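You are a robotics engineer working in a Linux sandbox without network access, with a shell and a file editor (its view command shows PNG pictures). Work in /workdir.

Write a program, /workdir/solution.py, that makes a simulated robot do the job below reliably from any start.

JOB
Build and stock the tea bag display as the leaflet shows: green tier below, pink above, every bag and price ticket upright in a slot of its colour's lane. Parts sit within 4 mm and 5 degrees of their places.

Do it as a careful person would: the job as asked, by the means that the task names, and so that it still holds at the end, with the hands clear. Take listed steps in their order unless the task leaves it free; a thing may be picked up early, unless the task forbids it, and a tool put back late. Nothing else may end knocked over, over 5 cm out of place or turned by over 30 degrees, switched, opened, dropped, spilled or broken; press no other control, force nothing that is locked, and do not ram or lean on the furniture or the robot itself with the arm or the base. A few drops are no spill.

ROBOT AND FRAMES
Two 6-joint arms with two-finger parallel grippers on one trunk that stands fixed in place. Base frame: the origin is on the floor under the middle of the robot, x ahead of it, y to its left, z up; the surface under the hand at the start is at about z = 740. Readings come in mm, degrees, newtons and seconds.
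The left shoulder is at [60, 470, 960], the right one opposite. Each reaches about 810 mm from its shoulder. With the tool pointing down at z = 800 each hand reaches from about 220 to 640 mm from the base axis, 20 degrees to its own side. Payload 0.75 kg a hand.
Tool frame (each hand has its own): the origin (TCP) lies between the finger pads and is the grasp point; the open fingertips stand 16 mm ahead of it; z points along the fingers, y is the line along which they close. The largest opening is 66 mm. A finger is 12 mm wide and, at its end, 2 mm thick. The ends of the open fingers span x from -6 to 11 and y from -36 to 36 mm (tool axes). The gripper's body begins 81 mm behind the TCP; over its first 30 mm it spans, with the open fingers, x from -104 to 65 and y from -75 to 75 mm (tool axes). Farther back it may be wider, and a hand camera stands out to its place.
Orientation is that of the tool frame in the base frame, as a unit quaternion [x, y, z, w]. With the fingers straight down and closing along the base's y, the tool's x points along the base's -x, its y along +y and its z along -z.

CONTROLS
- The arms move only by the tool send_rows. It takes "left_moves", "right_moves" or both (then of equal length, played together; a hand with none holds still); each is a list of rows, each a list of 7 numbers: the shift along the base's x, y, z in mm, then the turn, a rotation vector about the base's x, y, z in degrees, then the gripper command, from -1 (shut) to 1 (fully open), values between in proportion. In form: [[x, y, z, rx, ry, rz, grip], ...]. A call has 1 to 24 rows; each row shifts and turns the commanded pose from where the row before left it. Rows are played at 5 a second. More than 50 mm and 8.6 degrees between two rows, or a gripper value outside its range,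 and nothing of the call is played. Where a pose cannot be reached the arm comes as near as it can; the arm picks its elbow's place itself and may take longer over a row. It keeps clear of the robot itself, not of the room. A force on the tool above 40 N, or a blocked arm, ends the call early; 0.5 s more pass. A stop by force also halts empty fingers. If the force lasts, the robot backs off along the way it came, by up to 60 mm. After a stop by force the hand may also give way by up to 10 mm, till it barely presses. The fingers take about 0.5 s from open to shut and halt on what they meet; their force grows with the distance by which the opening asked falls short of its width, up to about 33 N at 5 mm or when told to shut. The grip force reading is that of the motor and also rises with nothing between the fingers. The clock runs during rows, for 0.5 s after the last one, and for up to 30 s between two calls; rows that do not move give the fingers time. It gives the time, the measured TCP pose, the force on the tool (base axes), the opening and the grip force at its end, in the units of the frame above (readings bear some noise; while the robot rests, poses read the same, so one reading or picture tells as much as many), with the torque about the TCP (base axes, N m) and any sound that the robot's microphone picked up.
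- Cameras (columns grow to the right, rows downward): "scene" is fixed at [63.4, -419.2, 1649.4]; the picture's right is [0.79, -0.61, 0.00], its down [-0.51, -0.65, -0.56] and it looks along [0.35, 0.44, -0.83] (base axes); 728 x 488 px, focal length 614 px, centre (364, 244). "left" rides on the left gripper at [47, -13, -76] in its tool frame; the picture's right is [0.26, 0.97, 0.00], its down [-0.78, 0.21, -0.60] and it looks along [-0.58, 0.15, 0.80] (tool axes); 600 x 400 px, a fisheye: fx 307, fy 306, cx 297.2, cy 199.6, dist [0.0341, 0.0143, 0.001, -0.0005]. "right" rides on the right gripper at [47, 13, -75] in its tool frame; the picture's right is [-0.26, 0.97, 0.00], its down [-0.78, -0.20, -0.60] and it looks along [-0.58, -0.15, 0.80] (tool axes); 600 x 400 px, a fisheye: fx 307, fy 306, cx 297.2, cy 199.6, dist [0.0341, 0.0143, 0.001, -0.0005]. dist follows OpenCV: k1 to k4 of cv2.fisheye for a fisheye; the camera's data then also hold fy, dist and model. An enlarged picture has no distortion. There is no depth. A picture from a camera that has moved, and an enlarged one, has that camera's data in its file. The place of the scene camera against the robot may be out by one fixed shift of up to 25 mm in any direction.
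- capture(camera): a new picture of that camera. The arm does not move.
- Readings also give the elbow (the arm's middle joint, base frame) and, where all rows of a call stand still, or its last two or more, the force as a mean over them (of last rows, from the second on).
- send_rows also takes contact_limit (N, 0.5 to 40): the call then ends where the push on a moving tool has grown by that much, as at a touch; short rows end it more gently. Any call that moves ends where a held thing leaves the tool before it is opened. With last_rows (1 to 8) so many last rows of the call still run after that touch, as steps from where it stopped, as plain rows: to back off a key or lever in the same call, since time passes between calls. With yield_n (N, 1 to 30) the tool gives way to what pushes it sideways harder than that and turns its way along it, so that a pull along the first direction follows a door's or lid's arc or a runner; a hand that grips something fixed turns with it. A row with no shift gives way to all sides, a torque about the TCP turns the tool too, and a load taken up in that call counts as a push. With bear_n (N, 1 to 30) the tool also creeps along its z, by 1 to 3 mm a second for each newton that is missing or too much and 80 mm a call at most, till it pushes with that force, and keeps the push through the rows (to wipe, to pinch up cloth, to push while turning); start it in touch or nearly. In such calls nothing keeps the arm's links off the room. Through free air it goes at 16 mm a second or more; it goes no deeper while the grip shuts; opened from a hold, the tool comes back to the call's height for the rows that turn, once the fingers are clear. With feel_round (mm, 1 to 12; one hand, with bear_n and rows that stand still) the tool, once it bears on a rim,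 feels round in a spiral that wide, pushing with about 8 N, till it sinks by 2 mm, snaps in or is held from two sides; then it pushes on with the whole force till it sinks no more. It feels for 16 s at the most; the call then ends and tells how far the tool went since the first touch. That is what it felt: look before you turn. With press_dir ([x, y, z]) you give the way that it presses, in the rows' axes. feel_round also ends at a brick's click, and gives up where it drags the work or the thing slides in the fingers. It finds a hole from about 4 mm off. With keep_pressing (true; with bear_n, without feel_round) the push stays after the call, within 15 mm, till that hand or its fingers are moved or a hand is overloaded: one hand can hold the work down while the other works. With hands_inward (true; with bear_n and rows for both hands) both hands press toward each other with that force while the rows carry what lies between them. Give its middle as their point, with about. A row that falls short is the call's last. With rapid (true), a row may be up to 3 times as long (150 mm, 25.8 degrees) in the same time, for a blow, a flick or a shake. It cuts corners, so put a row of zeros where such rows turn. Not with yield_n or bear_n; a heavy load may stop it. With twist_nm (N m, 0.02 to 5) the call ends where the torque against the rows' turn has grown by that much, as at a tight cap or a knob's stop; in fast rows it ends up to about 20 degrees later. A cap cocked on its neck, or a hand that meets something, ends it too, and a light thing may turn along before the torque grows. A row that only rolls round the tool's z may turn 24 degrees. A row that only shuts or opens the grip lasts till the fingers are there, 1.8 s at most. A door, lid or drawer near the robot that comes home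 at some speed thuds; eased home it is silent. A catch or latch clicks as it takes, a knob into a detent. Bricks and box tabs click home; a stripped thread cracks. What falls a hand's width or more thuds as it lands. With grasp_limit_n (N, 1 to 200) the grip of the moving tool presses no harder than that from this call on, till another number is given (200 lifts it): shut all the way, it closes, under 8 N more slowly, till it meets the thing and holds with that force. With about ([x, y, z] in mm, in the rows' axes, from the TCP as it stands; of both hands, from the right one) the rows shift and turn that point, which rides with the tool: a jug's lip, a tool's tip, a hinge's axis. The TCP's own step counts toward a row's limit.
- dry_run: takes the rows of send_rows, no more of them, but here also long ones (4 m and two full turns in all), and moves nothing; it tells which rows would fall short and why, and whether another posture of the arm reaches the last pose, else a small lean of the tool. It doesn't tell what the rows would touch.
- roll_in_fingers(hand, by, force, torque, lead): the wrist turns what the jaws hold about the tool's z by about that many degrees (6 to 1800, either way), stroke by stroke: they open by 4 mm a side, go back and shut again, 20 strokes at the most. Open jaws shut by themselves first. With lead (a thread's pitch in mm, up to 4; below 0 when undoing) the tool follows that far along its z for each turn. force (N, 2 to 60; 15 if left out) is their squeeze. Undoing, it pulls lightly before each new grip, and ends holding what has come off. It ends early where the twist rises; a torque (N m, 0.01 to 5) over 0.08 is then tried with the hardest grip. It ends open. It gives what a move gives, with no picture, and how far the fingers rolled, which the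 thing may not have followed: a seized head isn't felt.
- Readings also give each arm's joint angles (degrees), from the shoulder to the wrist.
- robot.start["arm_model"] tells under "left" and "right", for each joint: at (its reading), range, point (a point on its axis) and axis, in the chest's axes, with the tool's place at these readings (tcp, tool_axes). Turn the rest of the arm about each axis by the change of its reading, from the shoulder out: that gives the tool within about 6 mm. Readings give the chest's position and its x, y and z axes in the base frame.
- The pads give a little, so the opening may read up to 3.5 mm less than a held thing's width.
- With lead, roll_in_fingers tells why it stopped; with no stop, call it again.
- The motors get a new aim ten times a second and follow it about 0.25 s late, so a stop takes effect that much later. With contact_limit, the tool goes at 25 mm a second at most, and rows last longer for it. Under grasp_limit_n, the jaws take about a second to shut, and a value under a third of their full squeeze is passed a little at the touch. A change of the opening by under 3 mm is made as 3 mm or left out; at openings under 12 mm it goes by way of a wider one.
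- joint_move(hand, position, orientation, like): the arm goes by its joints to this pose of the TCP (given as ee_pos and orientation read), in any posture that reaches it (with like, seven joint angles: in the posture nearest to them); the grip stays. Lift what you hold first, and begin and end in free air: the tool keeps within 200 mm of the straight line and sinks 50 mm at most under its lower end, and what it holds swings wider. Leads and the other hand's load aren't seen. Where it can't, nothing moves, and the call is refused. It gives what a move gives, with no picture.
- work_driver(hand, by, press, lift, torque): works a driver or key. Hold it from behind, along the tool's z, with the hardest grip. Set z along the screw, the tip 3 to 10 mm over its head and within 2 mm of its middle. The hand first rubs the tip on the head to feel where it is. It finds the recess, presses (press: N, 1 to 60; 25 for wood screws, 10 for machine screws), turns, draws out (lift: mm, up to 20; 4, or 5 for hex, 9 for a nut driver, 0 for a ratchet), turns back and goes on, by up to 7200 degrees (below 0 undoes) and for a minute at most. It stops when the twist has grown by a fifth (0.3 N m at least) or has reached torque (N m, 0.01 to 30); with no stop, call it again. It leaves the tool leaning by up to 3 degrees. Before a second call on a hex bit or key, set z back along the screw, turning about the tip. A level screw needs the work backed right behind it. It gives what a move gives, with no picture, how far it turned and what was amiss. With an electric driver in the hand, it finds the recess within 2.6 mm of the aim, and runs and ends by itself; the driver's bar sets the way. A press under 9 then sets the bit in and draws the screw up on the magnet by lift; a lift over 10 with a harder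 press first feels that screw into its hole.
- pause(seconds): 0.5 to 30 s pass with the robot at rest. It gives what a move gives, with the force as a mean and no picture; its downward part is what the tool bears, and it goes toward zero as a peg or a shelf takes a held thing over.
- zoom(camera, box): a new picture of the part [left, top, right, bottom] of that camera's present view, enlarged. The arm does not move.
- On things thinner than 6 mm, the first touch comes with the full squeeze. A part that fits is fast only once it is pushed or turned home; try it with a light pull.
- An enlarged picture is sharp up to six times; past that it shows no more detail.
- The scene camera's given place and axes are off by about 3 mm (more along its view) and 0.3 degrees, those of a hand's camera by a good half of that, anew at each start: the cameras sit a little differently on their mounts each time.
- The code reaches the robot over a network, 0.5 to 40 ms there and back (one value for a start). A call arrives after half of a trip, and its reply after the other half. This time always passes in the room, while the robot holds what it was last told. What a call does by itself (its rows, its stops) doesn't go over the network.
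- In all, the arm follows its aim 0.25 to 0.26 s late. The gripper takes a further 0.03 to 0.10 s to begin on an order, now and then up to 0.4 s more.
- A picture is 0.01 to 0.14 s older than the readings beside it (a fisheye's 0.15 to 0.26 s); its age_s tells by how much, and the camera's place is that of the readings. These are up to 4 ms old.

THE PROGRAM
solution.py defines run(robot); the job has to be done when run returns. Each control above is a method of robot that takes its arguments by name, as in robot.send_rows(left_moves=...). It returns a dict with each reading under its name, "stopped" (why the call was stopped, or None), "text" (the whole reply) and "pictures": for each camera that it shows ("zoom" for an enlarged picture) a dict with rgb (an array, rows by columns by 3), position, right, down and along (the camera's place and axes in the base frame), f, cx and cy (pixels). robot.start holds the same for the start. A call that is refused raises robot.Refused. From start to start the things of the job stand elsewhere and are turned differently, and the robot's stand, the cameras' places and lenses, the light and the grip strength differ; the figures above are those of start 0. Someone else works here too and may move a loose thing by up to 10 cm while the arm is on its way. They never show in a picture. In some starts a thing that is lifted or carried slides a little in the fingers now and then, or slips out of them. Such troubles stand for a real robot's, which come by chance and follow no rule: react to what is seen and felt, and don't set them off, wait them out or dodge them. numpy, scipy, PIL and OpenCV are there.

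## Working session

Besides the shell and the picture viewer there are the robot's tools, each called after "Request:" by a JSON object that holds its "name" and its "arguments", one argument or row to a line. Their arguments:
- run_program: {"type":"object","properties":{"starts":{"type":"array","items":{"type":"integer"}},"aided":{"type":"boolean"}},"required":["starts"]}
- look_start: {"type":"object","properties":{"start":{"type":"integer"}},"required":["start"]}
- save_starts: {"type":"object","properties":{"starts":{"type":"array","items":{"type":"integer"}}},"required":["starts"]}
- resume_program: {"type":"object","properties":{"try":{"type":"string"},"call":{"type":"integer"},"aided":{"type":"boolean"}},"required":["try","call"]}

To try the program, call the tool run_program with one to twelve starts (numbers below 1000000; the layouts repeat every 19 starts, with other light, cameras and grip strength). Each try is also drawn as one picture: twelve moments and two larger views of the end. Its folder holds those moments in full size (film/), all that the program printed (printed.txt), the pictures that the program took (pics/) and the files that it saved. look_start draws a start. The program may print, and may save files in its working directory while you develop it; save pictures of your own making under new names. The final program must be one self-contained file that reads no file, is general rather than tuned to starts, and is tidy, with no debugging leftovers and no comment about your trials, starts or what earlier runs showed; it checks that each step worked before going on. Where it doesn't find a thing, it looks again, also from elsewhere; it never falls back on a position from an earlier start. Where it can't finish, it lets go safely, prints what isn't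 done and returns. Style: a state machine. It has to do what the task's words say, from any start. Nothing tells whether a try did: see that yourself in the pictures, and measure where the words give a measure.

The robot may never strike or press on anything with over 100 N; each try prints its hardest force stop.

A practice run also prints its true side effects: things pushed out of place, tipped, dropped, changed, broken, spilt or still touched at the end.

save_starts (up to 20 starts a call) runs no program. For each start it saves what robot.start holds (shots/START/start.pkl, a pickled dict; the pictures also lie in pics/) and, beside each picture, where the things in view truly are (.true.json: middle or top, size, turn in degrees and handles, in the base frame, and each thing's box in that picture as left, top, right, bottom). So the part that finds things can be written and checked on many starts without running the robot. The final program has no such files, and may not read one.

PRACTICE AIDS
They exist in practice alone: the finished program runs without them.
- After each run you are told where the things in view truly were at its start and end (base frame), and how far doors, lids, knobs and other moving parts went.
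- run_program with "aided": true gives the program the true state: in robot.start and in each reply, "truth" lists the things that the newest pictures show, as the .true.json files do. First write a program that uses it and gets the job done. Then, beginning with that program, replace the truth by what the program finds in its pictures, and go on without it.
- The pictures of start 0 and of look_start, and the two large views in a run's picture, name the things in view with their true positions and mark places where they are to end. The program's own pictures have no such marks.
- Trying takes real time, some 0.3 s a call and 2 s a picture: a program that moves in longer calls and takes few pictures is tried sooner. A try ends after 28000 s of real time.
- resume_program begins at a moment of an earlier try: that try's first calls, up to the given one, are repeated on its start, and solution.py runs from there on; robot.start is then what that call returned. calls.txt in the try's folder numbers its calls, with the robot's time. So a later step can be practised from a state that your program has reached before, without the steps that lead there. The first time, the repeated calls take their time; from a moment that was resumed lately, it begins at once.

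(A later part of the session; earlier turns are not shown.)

```bash
cd /workdir && ls -la . src runs && cat build.sh && wc -l src/*.py dbg.py mock.py && cat runs/008_start0/log.txt | head -80
```

```text
.:
total 220
drwxr-xr-x  9 agent agent  4096 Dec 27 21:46 .
drwxr-xr-x 22 root  root   4096 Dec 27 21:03 ..
drwxr-xr-x  2 agent agent  4096 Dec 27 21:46 __pycache__
-rwxr-xr-x  1 agent agent   189 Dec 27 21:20 build.sh
-rw-r--r--  1 agent agent  4768 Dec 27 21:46 dbg.py
-rw-r--r--  1 agent agent  1314 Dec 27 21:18 dev.py
-rw-r--r--  1 agent agent  2515 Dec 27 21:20 exp1.py
-rw-r--r--  1 agent agent  1033 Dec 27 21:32 exp2.py
-rw-r--r--  1 agent agent  2842 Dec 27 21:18 geo_poses.pkl
-rw-r--r--  1 agent agent  2842 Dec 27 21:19 geo_poses2.pkl
-rw-r--r--  1 agent agent  2423 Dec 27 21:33 geofit.py
-rw-r--r--  1 agent agent  3085 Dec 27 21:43 mock.py
-rw-r--r--  1 agent agent   540 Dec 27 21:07 mont.py
-rw-r--r--  1 agent agent  2074 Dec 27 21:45 o1.txt
-rw-r--r--  1 agent agent  1885 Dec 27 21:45 o2.txt
drwxr-xr-x  2 agent agent  4096 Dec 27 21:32 old
drwxr-xr-x  2 agent agent  4096 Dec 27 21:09 pics
drwxr-xr-x 12 agent agent  4096 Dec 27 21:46 runs
drwxr-xr-x 21 agent agent  4096 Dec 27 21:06 shots
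-rw-r--r--  1 agent agent 72596 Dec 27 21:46 solution.py
drwxr-xr-x  2 agent agent  4096 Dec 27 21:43 src
drwxr-xr-x  3 agent agent  4096 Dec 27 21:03 start0
-rw-r--r--  1 agent agent  1828 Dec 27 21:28 t_cal.py
-rw-r--r--  1 agent agent  1222 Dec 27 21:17 t_col.py
-rw-r--r--  1 agent agent   938 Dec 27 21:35 t_col2.py
-rw-r--r--  1 agent agent  4438 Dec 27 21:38 t_dims.py
-rw-r--r--  1 agent agent  1600 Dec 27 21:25 t_err.py
-rw-r--r--  1 agent agent   553 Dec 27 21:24 t_fr.py
-rw-r--r--  1 agent agent  1607 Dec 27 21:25 t_fr2.py
-rw-r--r--  1 agent agent  1847 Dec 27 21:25 t_fr3.py
-rw-r--r--  1 agent agent  2685 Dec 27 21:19 t_geo.py
-rw-r--r--  1 agent agent  1828 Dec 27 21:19 t_geo2.py
-rw-r--r--  1 agent agent  1774 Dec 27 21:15 t_kin.py
-rw-r--r--  1 agent agent  1175 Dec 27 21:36 t_leaf.py
-rw-r--r--  1 agent agent  1391 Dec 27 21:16 t_rect.py

runs:
total 48
drwxr-xr-x 12 agent agent 4096 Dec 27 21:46 .
drwxr-xr-x  9 agent agent 4096 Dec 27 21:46 ..
drwxr-xr-x  4 agent agent 4096 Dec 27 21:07 002_start0
drwxr-xr-x  4 agent agent 4096 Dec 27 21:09 003_start0
drwxr-xr-x  4 agent agent 4096 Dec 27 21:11 004_start1
drwxr-xr-x  4 agent agent 4096 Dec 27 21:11 004_start2
drwxr-xr-x  4 agent agent 4096 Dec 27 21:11 004_start3
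drwxr-xr-x  4 agent agent 4096 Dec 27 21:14 005_start0
drwxr-xr-x  4 agent agent 4096 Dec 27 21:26 006_start0
drwxr-xr-x  4 agent agent 4096 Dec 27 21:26 006_start2
drwxr-xr-x  4 agent agent 4096 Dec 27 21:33 007_start7
drwxr-xr-x  4 agent agent 4096 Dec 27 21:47 008_start0

src:
total 84
drwxr-xr-x 2 agent agent  4096 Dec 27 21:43 .
drwxr-xr-x 9 agent agent  4096 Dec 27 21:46 ..
-rw-r--r-- 1 agent agent  1713 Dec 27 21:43 a_base.py
-rw-r--r-- 1 agent agent 22682 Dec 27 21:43 b_vision.py
-rw-r--r-- 1 agent agent  7082 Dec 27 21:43 c_parts.py
-rw-r--r-- 1 agent agent 12084 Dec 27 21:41 d_arm.py
-rw-r--r-- 1 agent agent  7337 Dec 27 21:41 e_plan.py
-rw-r--r-- 1 agent agent  4883 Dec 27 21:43 f_sight.py
-rw-r--r-- 1 agent agent 12047 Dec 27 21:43 g_job.py
#!/bin/bash
# build.sh [extra files]: concatenates src/*.py (+ extras) into solution.py
cd /workdir; cat src/*.py "$@" > solution.py; python3 -m py_compile solution.py && wc -l solution.py
   76 src/a_base.py
  465 src/b_vision.py
  188 src/c_parts.py
  239 src/d_arm.py
  149 src/e_plan.py
  103 src/f_sight.py
  281 src/g_job.py
   74 dbg.py
   49 mock.py
 1624 total
  survey c0
   move c3 l by [ 151.6 -369.5  -80.3] off [ 1.7 -0.8 -5.2  0.4  0.1 -0.1] f [-5.7  5.9 -2.7] o 66.0 
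   look 0 c4 0.0s hand [-1.1 -0.3  0.  -0.1  0.1 -0.1] all [0 0] 
   located pink tier [352.3  40.4  -1.1] ['pink [155 163]']
   move c5 l by [ 21.5 199.6   6.1] off [ 0.   0.1 -0.2  0.   0.4 -0.1] f [ 8.6 -1.6  1.6] o 66.0 
   look 1 c6 0.1s hand [ 6.4  4.5  1.2  1.4 -1.7  0.3] all [62 65] 
   move c7 l by [ -6.4 165.5  -1. ] off [ 1.2 -0.7 -0.6  0.5 -0.6 -0.1] f [-5.6 -2.7 -2.3] o 66.0 
   look 2 c8 0.0s hand [-0.9 -0.1 -0.4  0.  -0.  -0.1] all [0 0] 
   move c9 l by [-170.4    0.9   81. ] off [-4.2 -2.3 -0.3 -0.1 -0.2  0.1] f [5.2 0.3 4.1] o 66.0 
   move c10 r by [152.1 369.8 -80.3] off [ 0.2  1.2 -2.7 -0.3  0.1  0.2] f [-6.  -5.3 -2.7] o 66.0 
   look 3 c11 0.1s hand [  7.7  -7.8 -11.7  -1.9   1.6  -4.5] all [122 127] 
   located post stand [ 412.  -329.6  -58.7] ['None [0 0]', 'None [28 28]', 'None [13 13]', 'None [23 24]', 'None [28 28]']
   move c12 r by [  14.8 -198.    10. ] off [-0.1 -0.9 -1.5  0.1  0.   0. ] f [7.1 0.8 0.4] o 66.0 
   look 4 c13 0.1s hand [-0.7 -0.2 -0.1 -1.1 -0.4  0.1] all [82 86] 
   located caddy [ 426.2 -197.2   -0.7] ['None [91 94]', 'red [10 19]', 'blue [16 22]', 'yellow [13 20]', 'red [20 26]', 'yellow [22 24]', 'blue [19 19]']
   move c14 r by [   1.6 -169.1    1.9] off [-0.   0.3 -1.3 -0.2  0.6 -0.1] f [-6.3  3.1 -3.4] o 66.0 
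   look 5 c15 0.1s hand [-1.1 -0.5 -1.2 -0.3 -0.2 -0. ] all [35 35] 
   move c16 r by [-168.9    0.2   82.4] off [-1.1  0.3  1.4 -0.2 -0.5  0.2] f [ 5.  -1.   3.7] o 66.0 
   move c17 l by [  72.4 -264.3  -79.7] off [ 1.7 -0.  -2.4  0.1  0.4  0.2] f [1.5 0.6 2.3] o 66.0 
   look 6 c18 0.0s hand [-1.4 -0.3 -0.3 -0.   0.  -0.1] all [ 97 120] 
   move c19 l by [159.6 190.3   2.7] off [ 0.4  0.1  2.6  0.1 -0.3 -0. ] f [-8.  -1.9 -2. ] o 66.0 
   look 7 c20 0.0s hand [-1.  -0.3 -0.2  0.1 -0.1 -0.2] all [35 40] 
   located caddy [471.8 307.1  -0.2] ['None [87 90]', 'yellow [23 23]', 'red [12 20]', 'blue [20 20]', 'blue [12 14]', 'yellow [22 22]', 'red [24 25]']
   move c21 l by [-147.8    0.3   -0.4] off [-0.8  1.1 -0.7  0.3  0.  -0.1] f [5.3 0.2 2.1] o 66.0 
   look 8 c22 0.1s hand [-1.9 -0.6 -0.9  0.1 -0.  -0.2] all [232 234] 
   move c23 l by [-77.4  79.3  81.2] off [-0.2 -1.1 -1.7 -0.2  0.   0.2] f [ 1.2 -0.9 -4. ] o 66.0 
   move c24 r by [ 71.4 269.4 -81.5] off [ 2.2 -1.4  2.9 -0.  -0.5 -0. ] f [ 0.8 -1.1  3.6] o 66.0 
   look 9 c25 0.1s hand [-0.5 -0.  -0.6 -0.  -0.1  0.2] all [285 316] 
   move c26 r by [ 158.3 -188.6   -2.2] off [-0.7  0.6  0.7  0.1  0.  -0.2] f [-8.3  2.6 -2.6] o 66.0 
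   look 10 c27 0.1s hand [-1.5 -0.9 -0.6 -0.3 -0.1 -0. ] all [119 123] 
   move c28 r by [-147.9    0.5   -0.1] off [-1.6  0.2 -1.9 -0.2  0.4 -0.1] f [5.9 0.1 1.9] o 66.0 
   look 11 c29 0.1s hand [-0.5 -1.2 -0.8 -0.1 -0.1  0. ] all [85 85] 
Traceback (most recent call last):
  File "solution.py", line 1572, in run
    try: job.run()
         ~~~~~~~^^
  File "solution.py", line 1291, in run
    state = state()
  File "solution.py", line 1564, in g
    r=f(s,*a,**k)
  File "solution.py", line 1334, in survey
    raise Trouble("not found: " + ", ".join(map(str, table.missing())))
<run_path>.Trouble: not found: green tier, ticket stand

left [-0.01 -0.09 -0.08  0.05 -0.47  2.17  0.57 -1.27 -0.63  0.67 -0.25  0.41] [ 0.4 -0.6  0.4  0.1  0.2  0.1] [[ 0.09 -0.44 -0.12  0.24  0.24  0.14]
 [-0.06  0.44 -0.26  0.12  0.21 -0.02]]
right [ 1.32 -0.02 -0.38 -4.78 -1.49  5.94 -0.76  1.27 -0.1  -0.41  0.12  0.25] [-0.2 -0.7  0.  -0.1 -0.1 -0. ] [[ 0.09 -0.34 -0.29  0.18  0.15  0.11]
 [-0.02  0.44  0.09  0.46 -0.23 -0.14]]
real 41.33816194534302 cpu 6.292306491
```

```bash
cd /workdir && cat src/a_base.py src/b_vision.py
```

```text
"""Builds and stocks the two-tier tea bag display with a two-armed robot."""
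import collections
import functools
import itertools
from dataclasses import dataclass

import cv2
import numpy as np
from scipy.optimize import linear_sum_assignment
from scipy.spatial.transform import Rotation

UP = np.array([0.0, 0.0, 1.0])
HANDS = ("left", "right")


# ---------------------------------------------------------------- poses

def turn(axis, degrees):
    return Rotation.from_euler(axis, degrees, degrees=True).as_matrix()


def from_rotvec(degrees):
    return Rotation.from_rotvec(degrees, degrees=True).as_matrix()


def rotvec(rot):
    return Rotation.from_matrix(rot).as_rotvec(degrees=True)


def pose(place=(0, 0, 0), rot=None):
    out = np.eye(4)
    out[:3, 3] = place
    if rot is not None:
        out[:3, :3] = rot
    return out


def flat_pose(x, y, z, yaw):
    return pose((x, y, z), turn("z", yaw))


def inverse(a):
    return pose(-a[:3, :3].T @ a[:3, 3], a[:3, :3].T)


def apply(a, points):
    return np.asarray(points, float) @ a[:3, :3].T + a[:3, 3]


def shifted(a, by):
    return pose(a[:3, 3] + np.asarray(by, float), a[:3, :3])


def gap(a, b):
    """Shift (mm) and turn (degrees) that lead from pose a to pose b, in base axes."""
    return np.r_[b[:3, 3] - a[:3, 3], rotvec(b[:3, :3] @ a[:3, :3].T)]


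def moved(a, step):
    return pose(a[:3, 3] + step[:3], from_rotvec(step[3:]) @ a[:3, :3])


def yaw_of(a):
    return float(np.degrees(np.arctan2(a[1, 0] - a[0, 1], a[0, 0] + a[1, 1])))


def lean_of(a):
    return float(np.degrees(np.arccos(np.clip(a[2, 2], -1, 1))))


def norm(v):
    return float(np.linalg.norm(v))


def unit(v):
    return np.asarray(v, float) / norm(v)


# ---------------------------------------------------------------- pictures

# Each material covers a short stretch of the (r, g) chromaticity plane.
HUES = {
    "pink": ((0.385, 0.285), (0.505, 0.210)),
    "green": ((0.336, 0.385), (0.335, 0.460)),
    "red": ((0.540, 0.235), (0.700, 0.160)),
    "yellow": ((0.425, 0.405), (0.550, 0.390)),
    "blue": ((0.250, 0.315), (0.150, 0.300)),
    "brown": ((0.415, 0.324), (0.480, 0.316)),
    "white": ((0.325, 0.328), (0.360, 0.338)),
}
MATERIALS = list(HUES) + ["black", "hidden"]
BLACK, HIDDEN = MATERIALS.index("black"), MATERIALS.index("hidden")
WHITE, BROWN = MATERIALS.index("white"), MATERIALS.index("brown")


def hue_table():
    grid = np.stack(np.meshgrid(*[np.arange(256) / 320] * 2, indexing="ij"), -1)
    far = []
    for a, b in HUES.values():
        a, along = np.array(a), np.subtract(b, a)
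        t = np.clip((grid - a) @ along / (along @ along), 0, 1)
        far.append((((grid - a - t[..., None] * along) * (1, 1.5)) ** 2).sum(-1))
    far = np.stack(far, -1)
    weight = np.exp(-(far - far.min(-1, keepdims=True)) / (2 * 0.022 ** 2))
    return (weight / weight.sum(-1, keepdims=True)).astype(np.float32)


HUE_TABLE = hue_table()


def white_balance(rgb):
    """Channel gains that make the room's grey surfaces neutral."""
    x = cv2.blur(rgb.astype(np.float32), (5, 5))[::3, ::3].reshape(-1, 3)
    x = x[(x.min(1) > 40) & (x.max(1) < 240)]
    cast, centre = np.log(x[:, [0, 2]] / x[:, [1]]), np.zeros(2)
    for reach in (0.25, 0.15, 0.1, 0.06, 0.06):
        near = cast[np.linalg.norm(cast - centre, axis=1) < reach]
        if len(near):
            centre = np.median(near, 0)
    return np.exp([-centre[0], 0, -centre[1]]).astype(np.float32)


def camera_pose(picture):
    axes = np.column_stack([picture[k] for k in ("right", "down", "along")])
    return pose(picture["position"], Rotation.from_matrix(axes).as_matrix())


class View:
    """One picture, taken by a camera that rides on the body `mount` at `local`."""

    def __init__(self, picture, gains, mount, local):
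        self.mount, self.local = mount, local
        self.focal = np.array([picture["f"], picture.get("fy", picture["f"])])
        self.centre = np.array([picture["cx"], picture["cy"]]) - 0.5
        self.dist = picture["dist"] if picture.get("model") == "fisheye" else None
        self.image = cv2.GaussianBlur(picture["rgb"].astype(np.float32) * gains, (0, 0), 0.7)
        self.size = np.array(self.image.shape[1::-1])
        total = self.image.sum(2) + 1e-3
        index = np.clip(self.image[..., :2] / total[..., None] * 320 + 0.5, 0, 255).astype(int)
        share = HUE_TABLE[index[..., 0], index[..., 1]]
        browns = total[share[..., BROWN] > 0.6]
        self.light = float(np.median(browns)) if len(browns) > 500 else float(np.mean(total)) * 0.7
        bright = np.clip((total / self.light - 0.85) / 0.35, 0, 1)
        lit = np.clip((total / self.light - 0.15) / 0.15, 0, 1)
        share *= lit[..., None]
        black = share[..., WHITE] * (1 - bright) + 1 - lit
        share[..., WHITE] *= bright
        self.share = np.dstack([share, black])

    def pose(self):
        return self.mount.world() @ self.local

    def pixels(self, points):
        """Pixels of points given in the camera's frame."""
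        if self.dist is None:
            flat = points[..., :2] / np.maximum(points[..., 2:], 1e-3)
        else:
            side = np.linalg.norm(points[..., :2], axis=-1, keepdims=True) + 1e-9
            angle = np.arctan2(side, points[..., 2:])
            flat = points[..., :2] / side * self._bend(angle)
        return flat * self.focal + self.centre

    def _bend(self, angle):
        return angle * np.polyval([*self.dist[::-1], 1], angle ** 2)

    def project(self, points):
        return self.pixels(apply(inverse(self.pose()), points))

    def rays(self, pixels):
        """Unit directions, in base axes, through pixels."""
        flat = (np.asarray(pixels, float) - self.centre) / self.focal
        side = np.linalg.norm(flat, axis=-1, keepdims=True) + 1e-9
        angle = np.arctan(side)
        if self.dist is not None:
            for _ in range(6):
                angle = angle * side / self._bend(angle)
        return np.concatenate([flat / side * np.sin(angle), np.cos(angle)], -1) @ self.pose()[:3, :3].T

    def on_level(self, pixels, height):
        rays, eye = self.rays(pixels), self.pose()[:3, 3]
        return eye + rays * ((height - eye[2]) / np.minimum(rays[..., 2:], -1e-3))

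    def holds(self, pixels, margin=2):
        return ((pixels > margin) & (pixels < self.size - 1 - margin)).all(-1)

    def may_show(self, body):
        to_body = apply(body.world(), body.shape.middle) - self.pose()[:3, 3]
        middle, corner = self.rays([self.size / 2, (0, 0)])
        half_view = np.arccos(middle @ corner) + np.arcsin(min(body.shape.radius / norm(to_body), 1))
        return np.arccos(middle @ unit(to_body)) < half_view

    def share_at(self, pixels, material):
        """How much each pixel looks like its material (nothing outside the picture)."""
        at = np.clip(np.rint(pixels), 0, self.size - 1).astype(int)
        return self.share[at[..., 1], at[..., 0], material] * self.holds(pixels, 0)


# ---------------------------------------------------------------- solids

class Shape:
    """A rigid shape of boxes and of cylinders along its z, each of one material.

    A primitive whose `sharp` is False hides what is behind it but offers no edges.
    """

    def __init__(self, spacing=2.0):
        self.spacing = spacing
        self.boxes, self.cylinders, self._rims = [], [], []

    def box(self, xs, ys, zs, material, sharp=True):
        low, high = np.sort(np.array([xs, ys, zs], float), axis=1).T
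        material = MATERIALS.index(material)
        self.boxes.append((*low, *high, material))
        for axis in range(3 if sharp else 0):
            a, b = np.eye(3)[[(axis + 1) % 3, (axis + 2) % 3]]
            along = np.eye(3)[axis]
            for first in (a, -a):
                for second in (b, -b):
                    edge = (low + high) / 2 + (first + second) * (high - low) / 2
                    points = edge + self._marks(high[axis] - low[axis])[:, None] * along
                    self._rim(points, first, second, material)
        return self

    def cylinder(self, x, y, radius, zs, material, sharp=True):
        material = MATERIALS.index(material)
        self.cylinders.append((x, y, radius, *zs, material, sharp))
        if sharp:
            angle = np.linspace(0, 2 * np.pi, int(2 * np.pi * radius / self.spacing), endpoint=False)
            out = np.column_stack([np.cos(angle), np.sin(angle), 0 * angle])
            for z, face in zip(zs, (-UP, UP)):
                self._rim(out * radius + (x, y, z), out, face, material)
        return self

    def _marks(self, length):
        count = int(round((length - 2) / self.spacing))
        return (np.arange(count) - (count - 1) / 2) * self.spacing

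    def _rim(self, points, first, second, material):
        faces = [np.broadcast_to(f, points.shape) for f in (first, second)]
        self._rims.append(np.column_stack([points, *faces, np.full(len(points), material)]))

    def done(self):
        self.boxes = np.array(self.boxes).reshape(-1, 7)
        self.cylinders = np.array(self.cylinders, float).reshape(-1, 7)
        self.rims = np.concatenate(self._rims + [np.zeros((0, 10))])
        c = self.cylinders
        self.lows = np.vstack([self.boxes[:, :3], np.column_stack([c[:, :2] - c[:, 2:3], c[:, 3]])])
        self.highs = np.vstack([self.boxes[:, 3:6], np.column_stack([c[:, :2] + c[:, 2:3], c[:, 4]])])
        self.low, self.high = self.lows.min(0), self.highs.max(0)
        self.middle, self.radius = (self.low + self.high) / 2, norm(self.high - self.low) / 2
        self.materials = np.r_[self.boxes[:, 6], c[:, 5]].astype(int)
        return self

    def outline(self, eye):
        """Points, tangents, outward directions and materials of the outlines seen from eye."""
        points, first, second = self.rims[:, :3], self.rims[:, 3:6], self.rims[:, 6:9]
        keep = ((points - eye) * first).sum(1) * ((points - eye) * second).sum(1) < 0
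        found = [np.column_stack([points, np.cross(first, second), first + second, self.rims[:, 9]])[keep]]
        for x, y, radius, z0, z1, material, sharp in self.cylinders:
            away = np.hypot(eye[0] - x, eye[1] - y)
            heights = self._marks(z1 - z0) + (z0 + z1) / 2
            for sign in (1, -1) if sharp and away > radius else ():
                angle = np.arctan2(eye[1] - y, eye[0] - x) + sign * np.arccos(radius / away)
                out = np.array([np.cos(angle), np.sin(angle), 0])
                line = np.tile([*(out * radius + (x, y, 0)), *UP, *out, material], (len(heights), 1))
                line[:, 2] = heights
                found.append(line)
        return np.concatenate(found)

    def cast(self, eye, rays):
        """Distance to, and material of, the first hit of each ray (in the shape's frame)."""
        safe = np.where(np.abs(rays) < 1e-9, 1e-9, rays)[:, None]
        a, b = (self.lows - eye) / safe, (self.highs - eye) / safe
        enter, leave = np.minimum(a, b).max(2), np.maximum(a, b).min(2)
        if len(self.cylinders):
            n = len(self.boxes)
            off = eye[:2] - self.cylinders[:, :2]
            flat = (rays[:, :2] ** 2).sum(1)[:, None] + 1e-12
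            half = rays[:, :2] @ off.T
            root = half ** 2 - flat * ((off ** 2).sum(1) - self.cylinders[:, 2] ** 2)
            width = np.sqrt(np.maximum(root, 0))
            enter[:, n:] = np.maximum(enter[:, n:], (-half - width) / flat)
            leave[:, n:] = np.where(root > 0, np.minimum(leave[:, n:], (-half + width) / flat), -1)
        enter = np.where((enter < leave) & (enter > 0), enter, np.inf)
        return enter.min(1), self.materials[enter.argmin(1)]


class Body:
    """Something with an uncertain pose: a part, a hand or a camera. It may ride on a parent."""

    unknowns = 6

    def __init__(self, name, shape, place, parent=None):
        self.name, self.shape, self.pose, self.parent = name, shape, place, parent
        self.columns, self.found = None, True

    def world(self):
        return self.pose if self.parent is None else self.parent.world() @ self.pose

    def place(self):
        return self.world()[:3, 3]

    def follows(self, other):
        return self is other or (self.parent is not None and self.parent.follows(other))

    def state(self):
        return self.pose

    def set_state(self, state, step):
        self.pose = state @ pose(step[:3], from_rotvec(step[3:]))

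    def own_twists(self):
        """The motion (speed of the base's origin, spin) that each unknown causes."""
        world = self.world()
        axes = np.radians(world[:3, :3].T)
        return np.block([[world[:3, :3].T, np.zeros((3, 3))], [np.cross(world[:3, 3], axes), axes]]).T

    def twists(self, width):
        out = np.zeros((6, width)) if self.parent is None else self.parent.twists(width)
        out[:, self.columns] = self.own_twists()
        return out


def cast(bodies, eye, rays):
    """Distance, material and index of the body that each ray meets first."""
    depth = np.full(len(rays), np.inf)
    material, owner = np.full(len(rays), BROWN), np.full(len(rays), -1)
    for index, body in enumerate(bodies):
        world = body.world()
        to_middle = apply(world, body.shape.middle) - eye
        near = np.flatnonzero(to_middle @ to_middle - (rays @ to_middle) ** 2 < body.shape.radius ** 2)
        if len(near):
            hit, met = body.shape.cast(apply(inverse(world), eye), rays[near] @ world[:3, :3])
            first = hit < depth[near]
            depth[near[first]], material[near[first]], owner[near[first]] = hit[first], met[first], index
    return depth, material, owner


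# ---------------------------------------------------------------- fitting shapes to pictures

class Edges:
    """The colour edges that one body should show in one view, and where they were found."""

    def __init__(self, view, body, bodies, spacing=4.0):
        self.view, self.body = view, body
        world, eye = body.world(), view.pose()[:3, 3]
        line = body.shape.outline(apply(inverse(world), eye))
        points = apply(world, line[:, :3])
        at = view.project(points)
        along = view.project(points + line[:, 3:6] @ world[:3, :3].T * 0.5) - at
        out = view.project(points + line[:, 6:9] @ world[:3, :3].T * 0.5) - at
        length = np.linalg.norm(along, axis=1) + 1e-9
        normal = along[:, ::-1] * (1, -1) / length[:, None]
        normal *= np.sign((normal * out).sum(1))[:, None]
        cover = np.cumsum(np.minimum(length * 2 * body.shape.spacing, spacing)) // spacing
        keep = np.flatnonzero(view.holds(at, 5) & (np.diff(cover, prepend=-1) > 0))
        sides = np.concatenate([at[keep] + normal[keep] * offset for offset in (-1.5, 2.5, -0.2)])
        depth, met, _ = (x.reshape(3, -1) for x in cast(bodies, eye, view.rays(sides)))
        material, far = line[keep, 9].astype(int), np.linalg.norm(points[keep] - eye, axis=1)
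        seen = (met[0] == material) & (met[1] != material) & (met[1] < BLACK) & (depth[2] > far - 4)
        keep = keep[seen]
        self.points, self.normal, self.material = line[keep, :3], normal[keep], material[seen]
        self.scale = view.focal[0] / float(np.median(far[seen])) if len(keep) else 1.0
        self.found = np.zeros((len(keep), 2))
        self.weight = np.zeros(len(keep))

    def predicted(self):
        return self.view.project(apply(self.body.world(), self.points))

    def contrast(self, at):
        """How clearly the material ends at the pixels `at`, going outward."""
        return (self.view.share_at(at - self.normal * 2, self.material)
                - self.view.share_at(at + self.normal * 2, self.material))

    def search(self, millimetres):
        self.reach = reach = int(np.clip(millimetres * self.scale, 3, 40))
        steps = np.arange(-reach, reach + 1)
        at = self.predicted() + steps[:, None, None] * self.normal
        score = self.contrast(at) * (1 - 0.5 * (steps[:, None] / reach) ** 2)
        best = score.argmax(0)
        rough = at[best, np.arange(len(best))]
        fine = np.arange(-3.5, 3.6, 0.5)
        grid = (rough + fine[:, None, None] * self.normal).astype(np.float32)
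        colours = cv2.remap(self.view.image, grid[..., 0], grid[..., 1], cv2.INTER_LINEAR,
                            borderMode=cv2.BORDER_REPLICATE)
        slope = np.maximum((np.diff(colours, axis=0) * (colours[-2] - colours[1])).sum(2), 0)
        slope = np.maximum(slope - 0.4 * slope.max(0), 0) + 1e-9
        self.found = rough + ((slope * (fine[1:, None] - 0.25)).sum(0) / slope.sum(0))[:, None] * self.normal
        clear = self.view.share_at(rough + self.normal * 3.5, BLACK) < 0.6
        self.weight = (self.contrast(rough) > 0.4) * clear * 1.0

    def misses(self):
        return ((self.predicted() - self.found) * self.normal).sum(1)

    def normal_equations(self, tightness):
        """Information about, and pull on, the body's motion against the camera."""
        points = apply(self.body.world(), self.points)
        at = self.view.project(points + np.vstack([np.zeros(3), np.eye(3) * 0.01])[:, None])
        misses = ((at[0] - self.found) * self.normal).sum(1)
        slope = ((at[1:] - at[0]) * self.normal).sum(2).T / 0.01
        slope = np.hstack([slope, np.cross(points, slope)])
        weight = self.weight / (1 + (misses / (self.reach * tightness)) ** 2) ** 2 / (1.2 + (0.5 * self.scale) ** 2)
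        return slope.T @ (slope * weight[:, None]), slope.T @ (weight * misses)

    def tally(self):
        """How many points agree with the picture, of those that nothing dark hides."""
        good = (np.abs(self.misses()) < max(1.5, 0.6 * self.scale)) & (self.weight > 0)
        at = self.predicted()
        dark = np.maximum(*(self.view.share_at(at + self.normal * side, BLACK) for side in (-2, 3.5))) > 0.6
        return np.array([good.sum(), (good | ~dark).sum()])


class Belief:
    """The poses of all bodies and their joint covariance (mm, degrees): an iterated Kalman filter."""

    def __init__(self):
        self.bodies, self.cov = [], np.zeros((0, 0))

    def add(self, body, spread):
        body.columns = np.arange(body.unknowns) + len(self.cov)
        self.cov = np.pad(self.cov, (0, body.unknowns))
        self.bodies.append(body)
        self.loosen(body, spread)
        return body

    def loosen(self, body, spread, pivot=None):
        """Adds doubt along and about the body's own axes; the turns are about the pivot."""
        root = np.diag(np.asarray(spread, float))
        if pivot is not None:
            root[:3, 3:] = np.cross(pivot, np.radians(root[3:, 3:])).T
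        self.cov[np.ix_(body.columns, body.columns)] += root @ root.T

    def fade(self, body, keep):
        self.cov[body.columns] *= keep
        self.cov[:, body.columns] *= keep

    def put(self, body, place, parent, spread, pivot=None):
        body.pose, body.parent = place, parent
        self.fade(body, 0.0)
        self.loosen(body, spread, pivot)

    def doubt(self, body, against, point):
        """Spread (mm, base axes) of a point that rides on one body, as seen from another."""
        twists = body.twists(len(self.cov)) - against.twists(len(self.cov))
        slope = twists[:3] + np.cross(twists[3:].T, point).T
        return np.sqrt(np.diag(slope @ self.cov @ slope.T))

    def solids(self):
        return [b for b in self.bodies if b.shape is not None and b.found]

    def snapshot(self):
        return [(b.state(), b.parent) for b in self.bodies], self.cov.copy()

    def restore(self, snapshot):
        states, cov = snapshot
        self.cov = cov.copy()
        for body, (state, parent) in zip(self.bodies, states):
            body.parent = parent
            body.set_state(state, np.zeros(body.unknowns))

    def fit(self, views, targets, reaches=(4, 2, 1), first_guess=None):
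        """Lays the targets onto their edges in the views; returns each target's tally."""
        origins, width = [b.state() for b in self.bodies], len(self.cov)
        state = np.zeros(width) if first_guess is None else first_guess
        for reach in reaches:
            self._set(origins, state)
            self.edges = [Edges(view, body, self.solids()) for view in views for body in targets
                          if view.may_show(body)]
            self.edges = [e for e in self.edges if len(e.points)]
            for edges in self.edges:
                edges.search(reach)
            for tightness in (0.6, 0.4, 0.3):
                information, pull = np.zeros((width, width)), np.zeros(width)
                for edges in self.edges:
                    twists = edges.body.twists(width) - edges.view.mount.twists(width)
                    square, slope = edges.normal_equations(tightness)
                    information += twists.T @ square @ twists
                    pull += twists.T @ slope
                used = np.flatnonzero(information.any(0))
                information = information[np.ix_(used, used)]
                gain = self.cov[:, used] @ np.linalg.inv(np.eye(len(used)) + information @ self.cov[np.ix_(used, used)])
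                state = gain @ (information @ state[used] - pull[used])
                self._set(origins, state)
        self.cov = self.cov - gain @ information @ self.cov[used]
        self.cov = (self.cov + self.cov.T) / 2
        return {b: sum((e.tally() for e in self.edges if e.body is b), np.zeros(2, int)) for b in targets}

    def _set(self, origins, state):
        for body, origin in zip(self.bodies, origins):
            body.set_state(origin, state[body.columns])

    def swing(self, view, targets, degrees):
        """A first guess for `fit`: the turn of the view's mount that lays the most edges in place."""
        edges = [e for e in (Edges(view, body, self.solids(), 9.0) for body in targets) if len(e.points)]
        camera, step = view.pose(), np.degrees(3 / view.focal[0])
        swings = np.arange(-int(degrees / step), int(degrees / step) + 1) * step
        pans = np.stack(np.meshgrid(swings, swings), -1).reshape(-1, 2)
        best, best_turn = 0.0, np.eye(3)
        for roll in np.arange(-int(degrees / 1.5), int(degrees / 1.5) + 1) * 1.5:
            turns = from_rotvec(np.column_stack([pans, np.full(len(pans), roll)]))
            score = np.zeros(len(pans))
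            for e in edges:
                score += e.contrast(view.pixels(apply(inverse(camera) @ e.body.world(), e.points) @ turns)).sum(1)
            if score.max() > best:
                best, best_turn = score.max(), turns[score.argmax()]
        change = view.local @ pose(rot=best_turn) @ inverse(view.local)
        guess = np.zeros(len(self.cov))
        guess[view.mount.columns] = np.r_[change[:3, 3], rotvec(change[:3, :3])]
        return guess


def candidates(views, marks, area, yaws, count=4, step=4.0):
    """Poses on the table where the views show the marks' materials, the best first.

    A mark is (x, y, z, materials, weight); area is (x from, x to, y from, y to).
    """
    border = int(max(np.hypot(m[0], m[1]) for m in marks) / step) + 2
    xs, ys = (np.arange(area[i] - border * step, area[i + 1] + border * step, step) for i in (0, 2))
    grid = np.stack(np.meshgrid(xs, ys, [TABLE_Z], indexing="ij"), -1)[:, :, 0]
    maps = {}
    for z, materials in {m[2:4] for m in marks}:
        shown, open_to_view = 0, 1e-3
        for view in views:
            at = view.project(grid + UP * z)
            shown = shown + sum(view.share_at(at, MATERIALS.index(m)) for m in materials)
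            open_to_view = open_to_view + view.holds(at, 0) - view.share_at(at, BLACK)
        maps[z, materials] = shown / np.maximum(open_to_view, 0.7)
    rows, columns = len(xs) - 2 * border, len(ys) - 2 * border
    scores = np.zeros((len(yaws), rows, columns), np.float32)
    for score, yaw in zip(scores, yaws):
        rot = turn("z", yaw)[:2, :2]
        for x, y, z, materials, weight in marks:
            i, j = np.rint(rot @ (x, y) / step).astype(int) + border
            score += weight * maps[z, materials][i:i + rows, j:j + columns]
    scores /= sum(max(m[4], 0) for m in marks)
    found = []
    for _ in range(count):
        k, i, j = np.unravel_index(scores.argmax(), scores.shape)
        found.append((float(scores[k, i, j]), flat_pose(xs[i + border], ys[j + border], TABLE_Z, yaws[k])))
        scores[:, max(i - 4, 0):i + 5, max(j - 4, 0):j + 5] = -1
    return found
```

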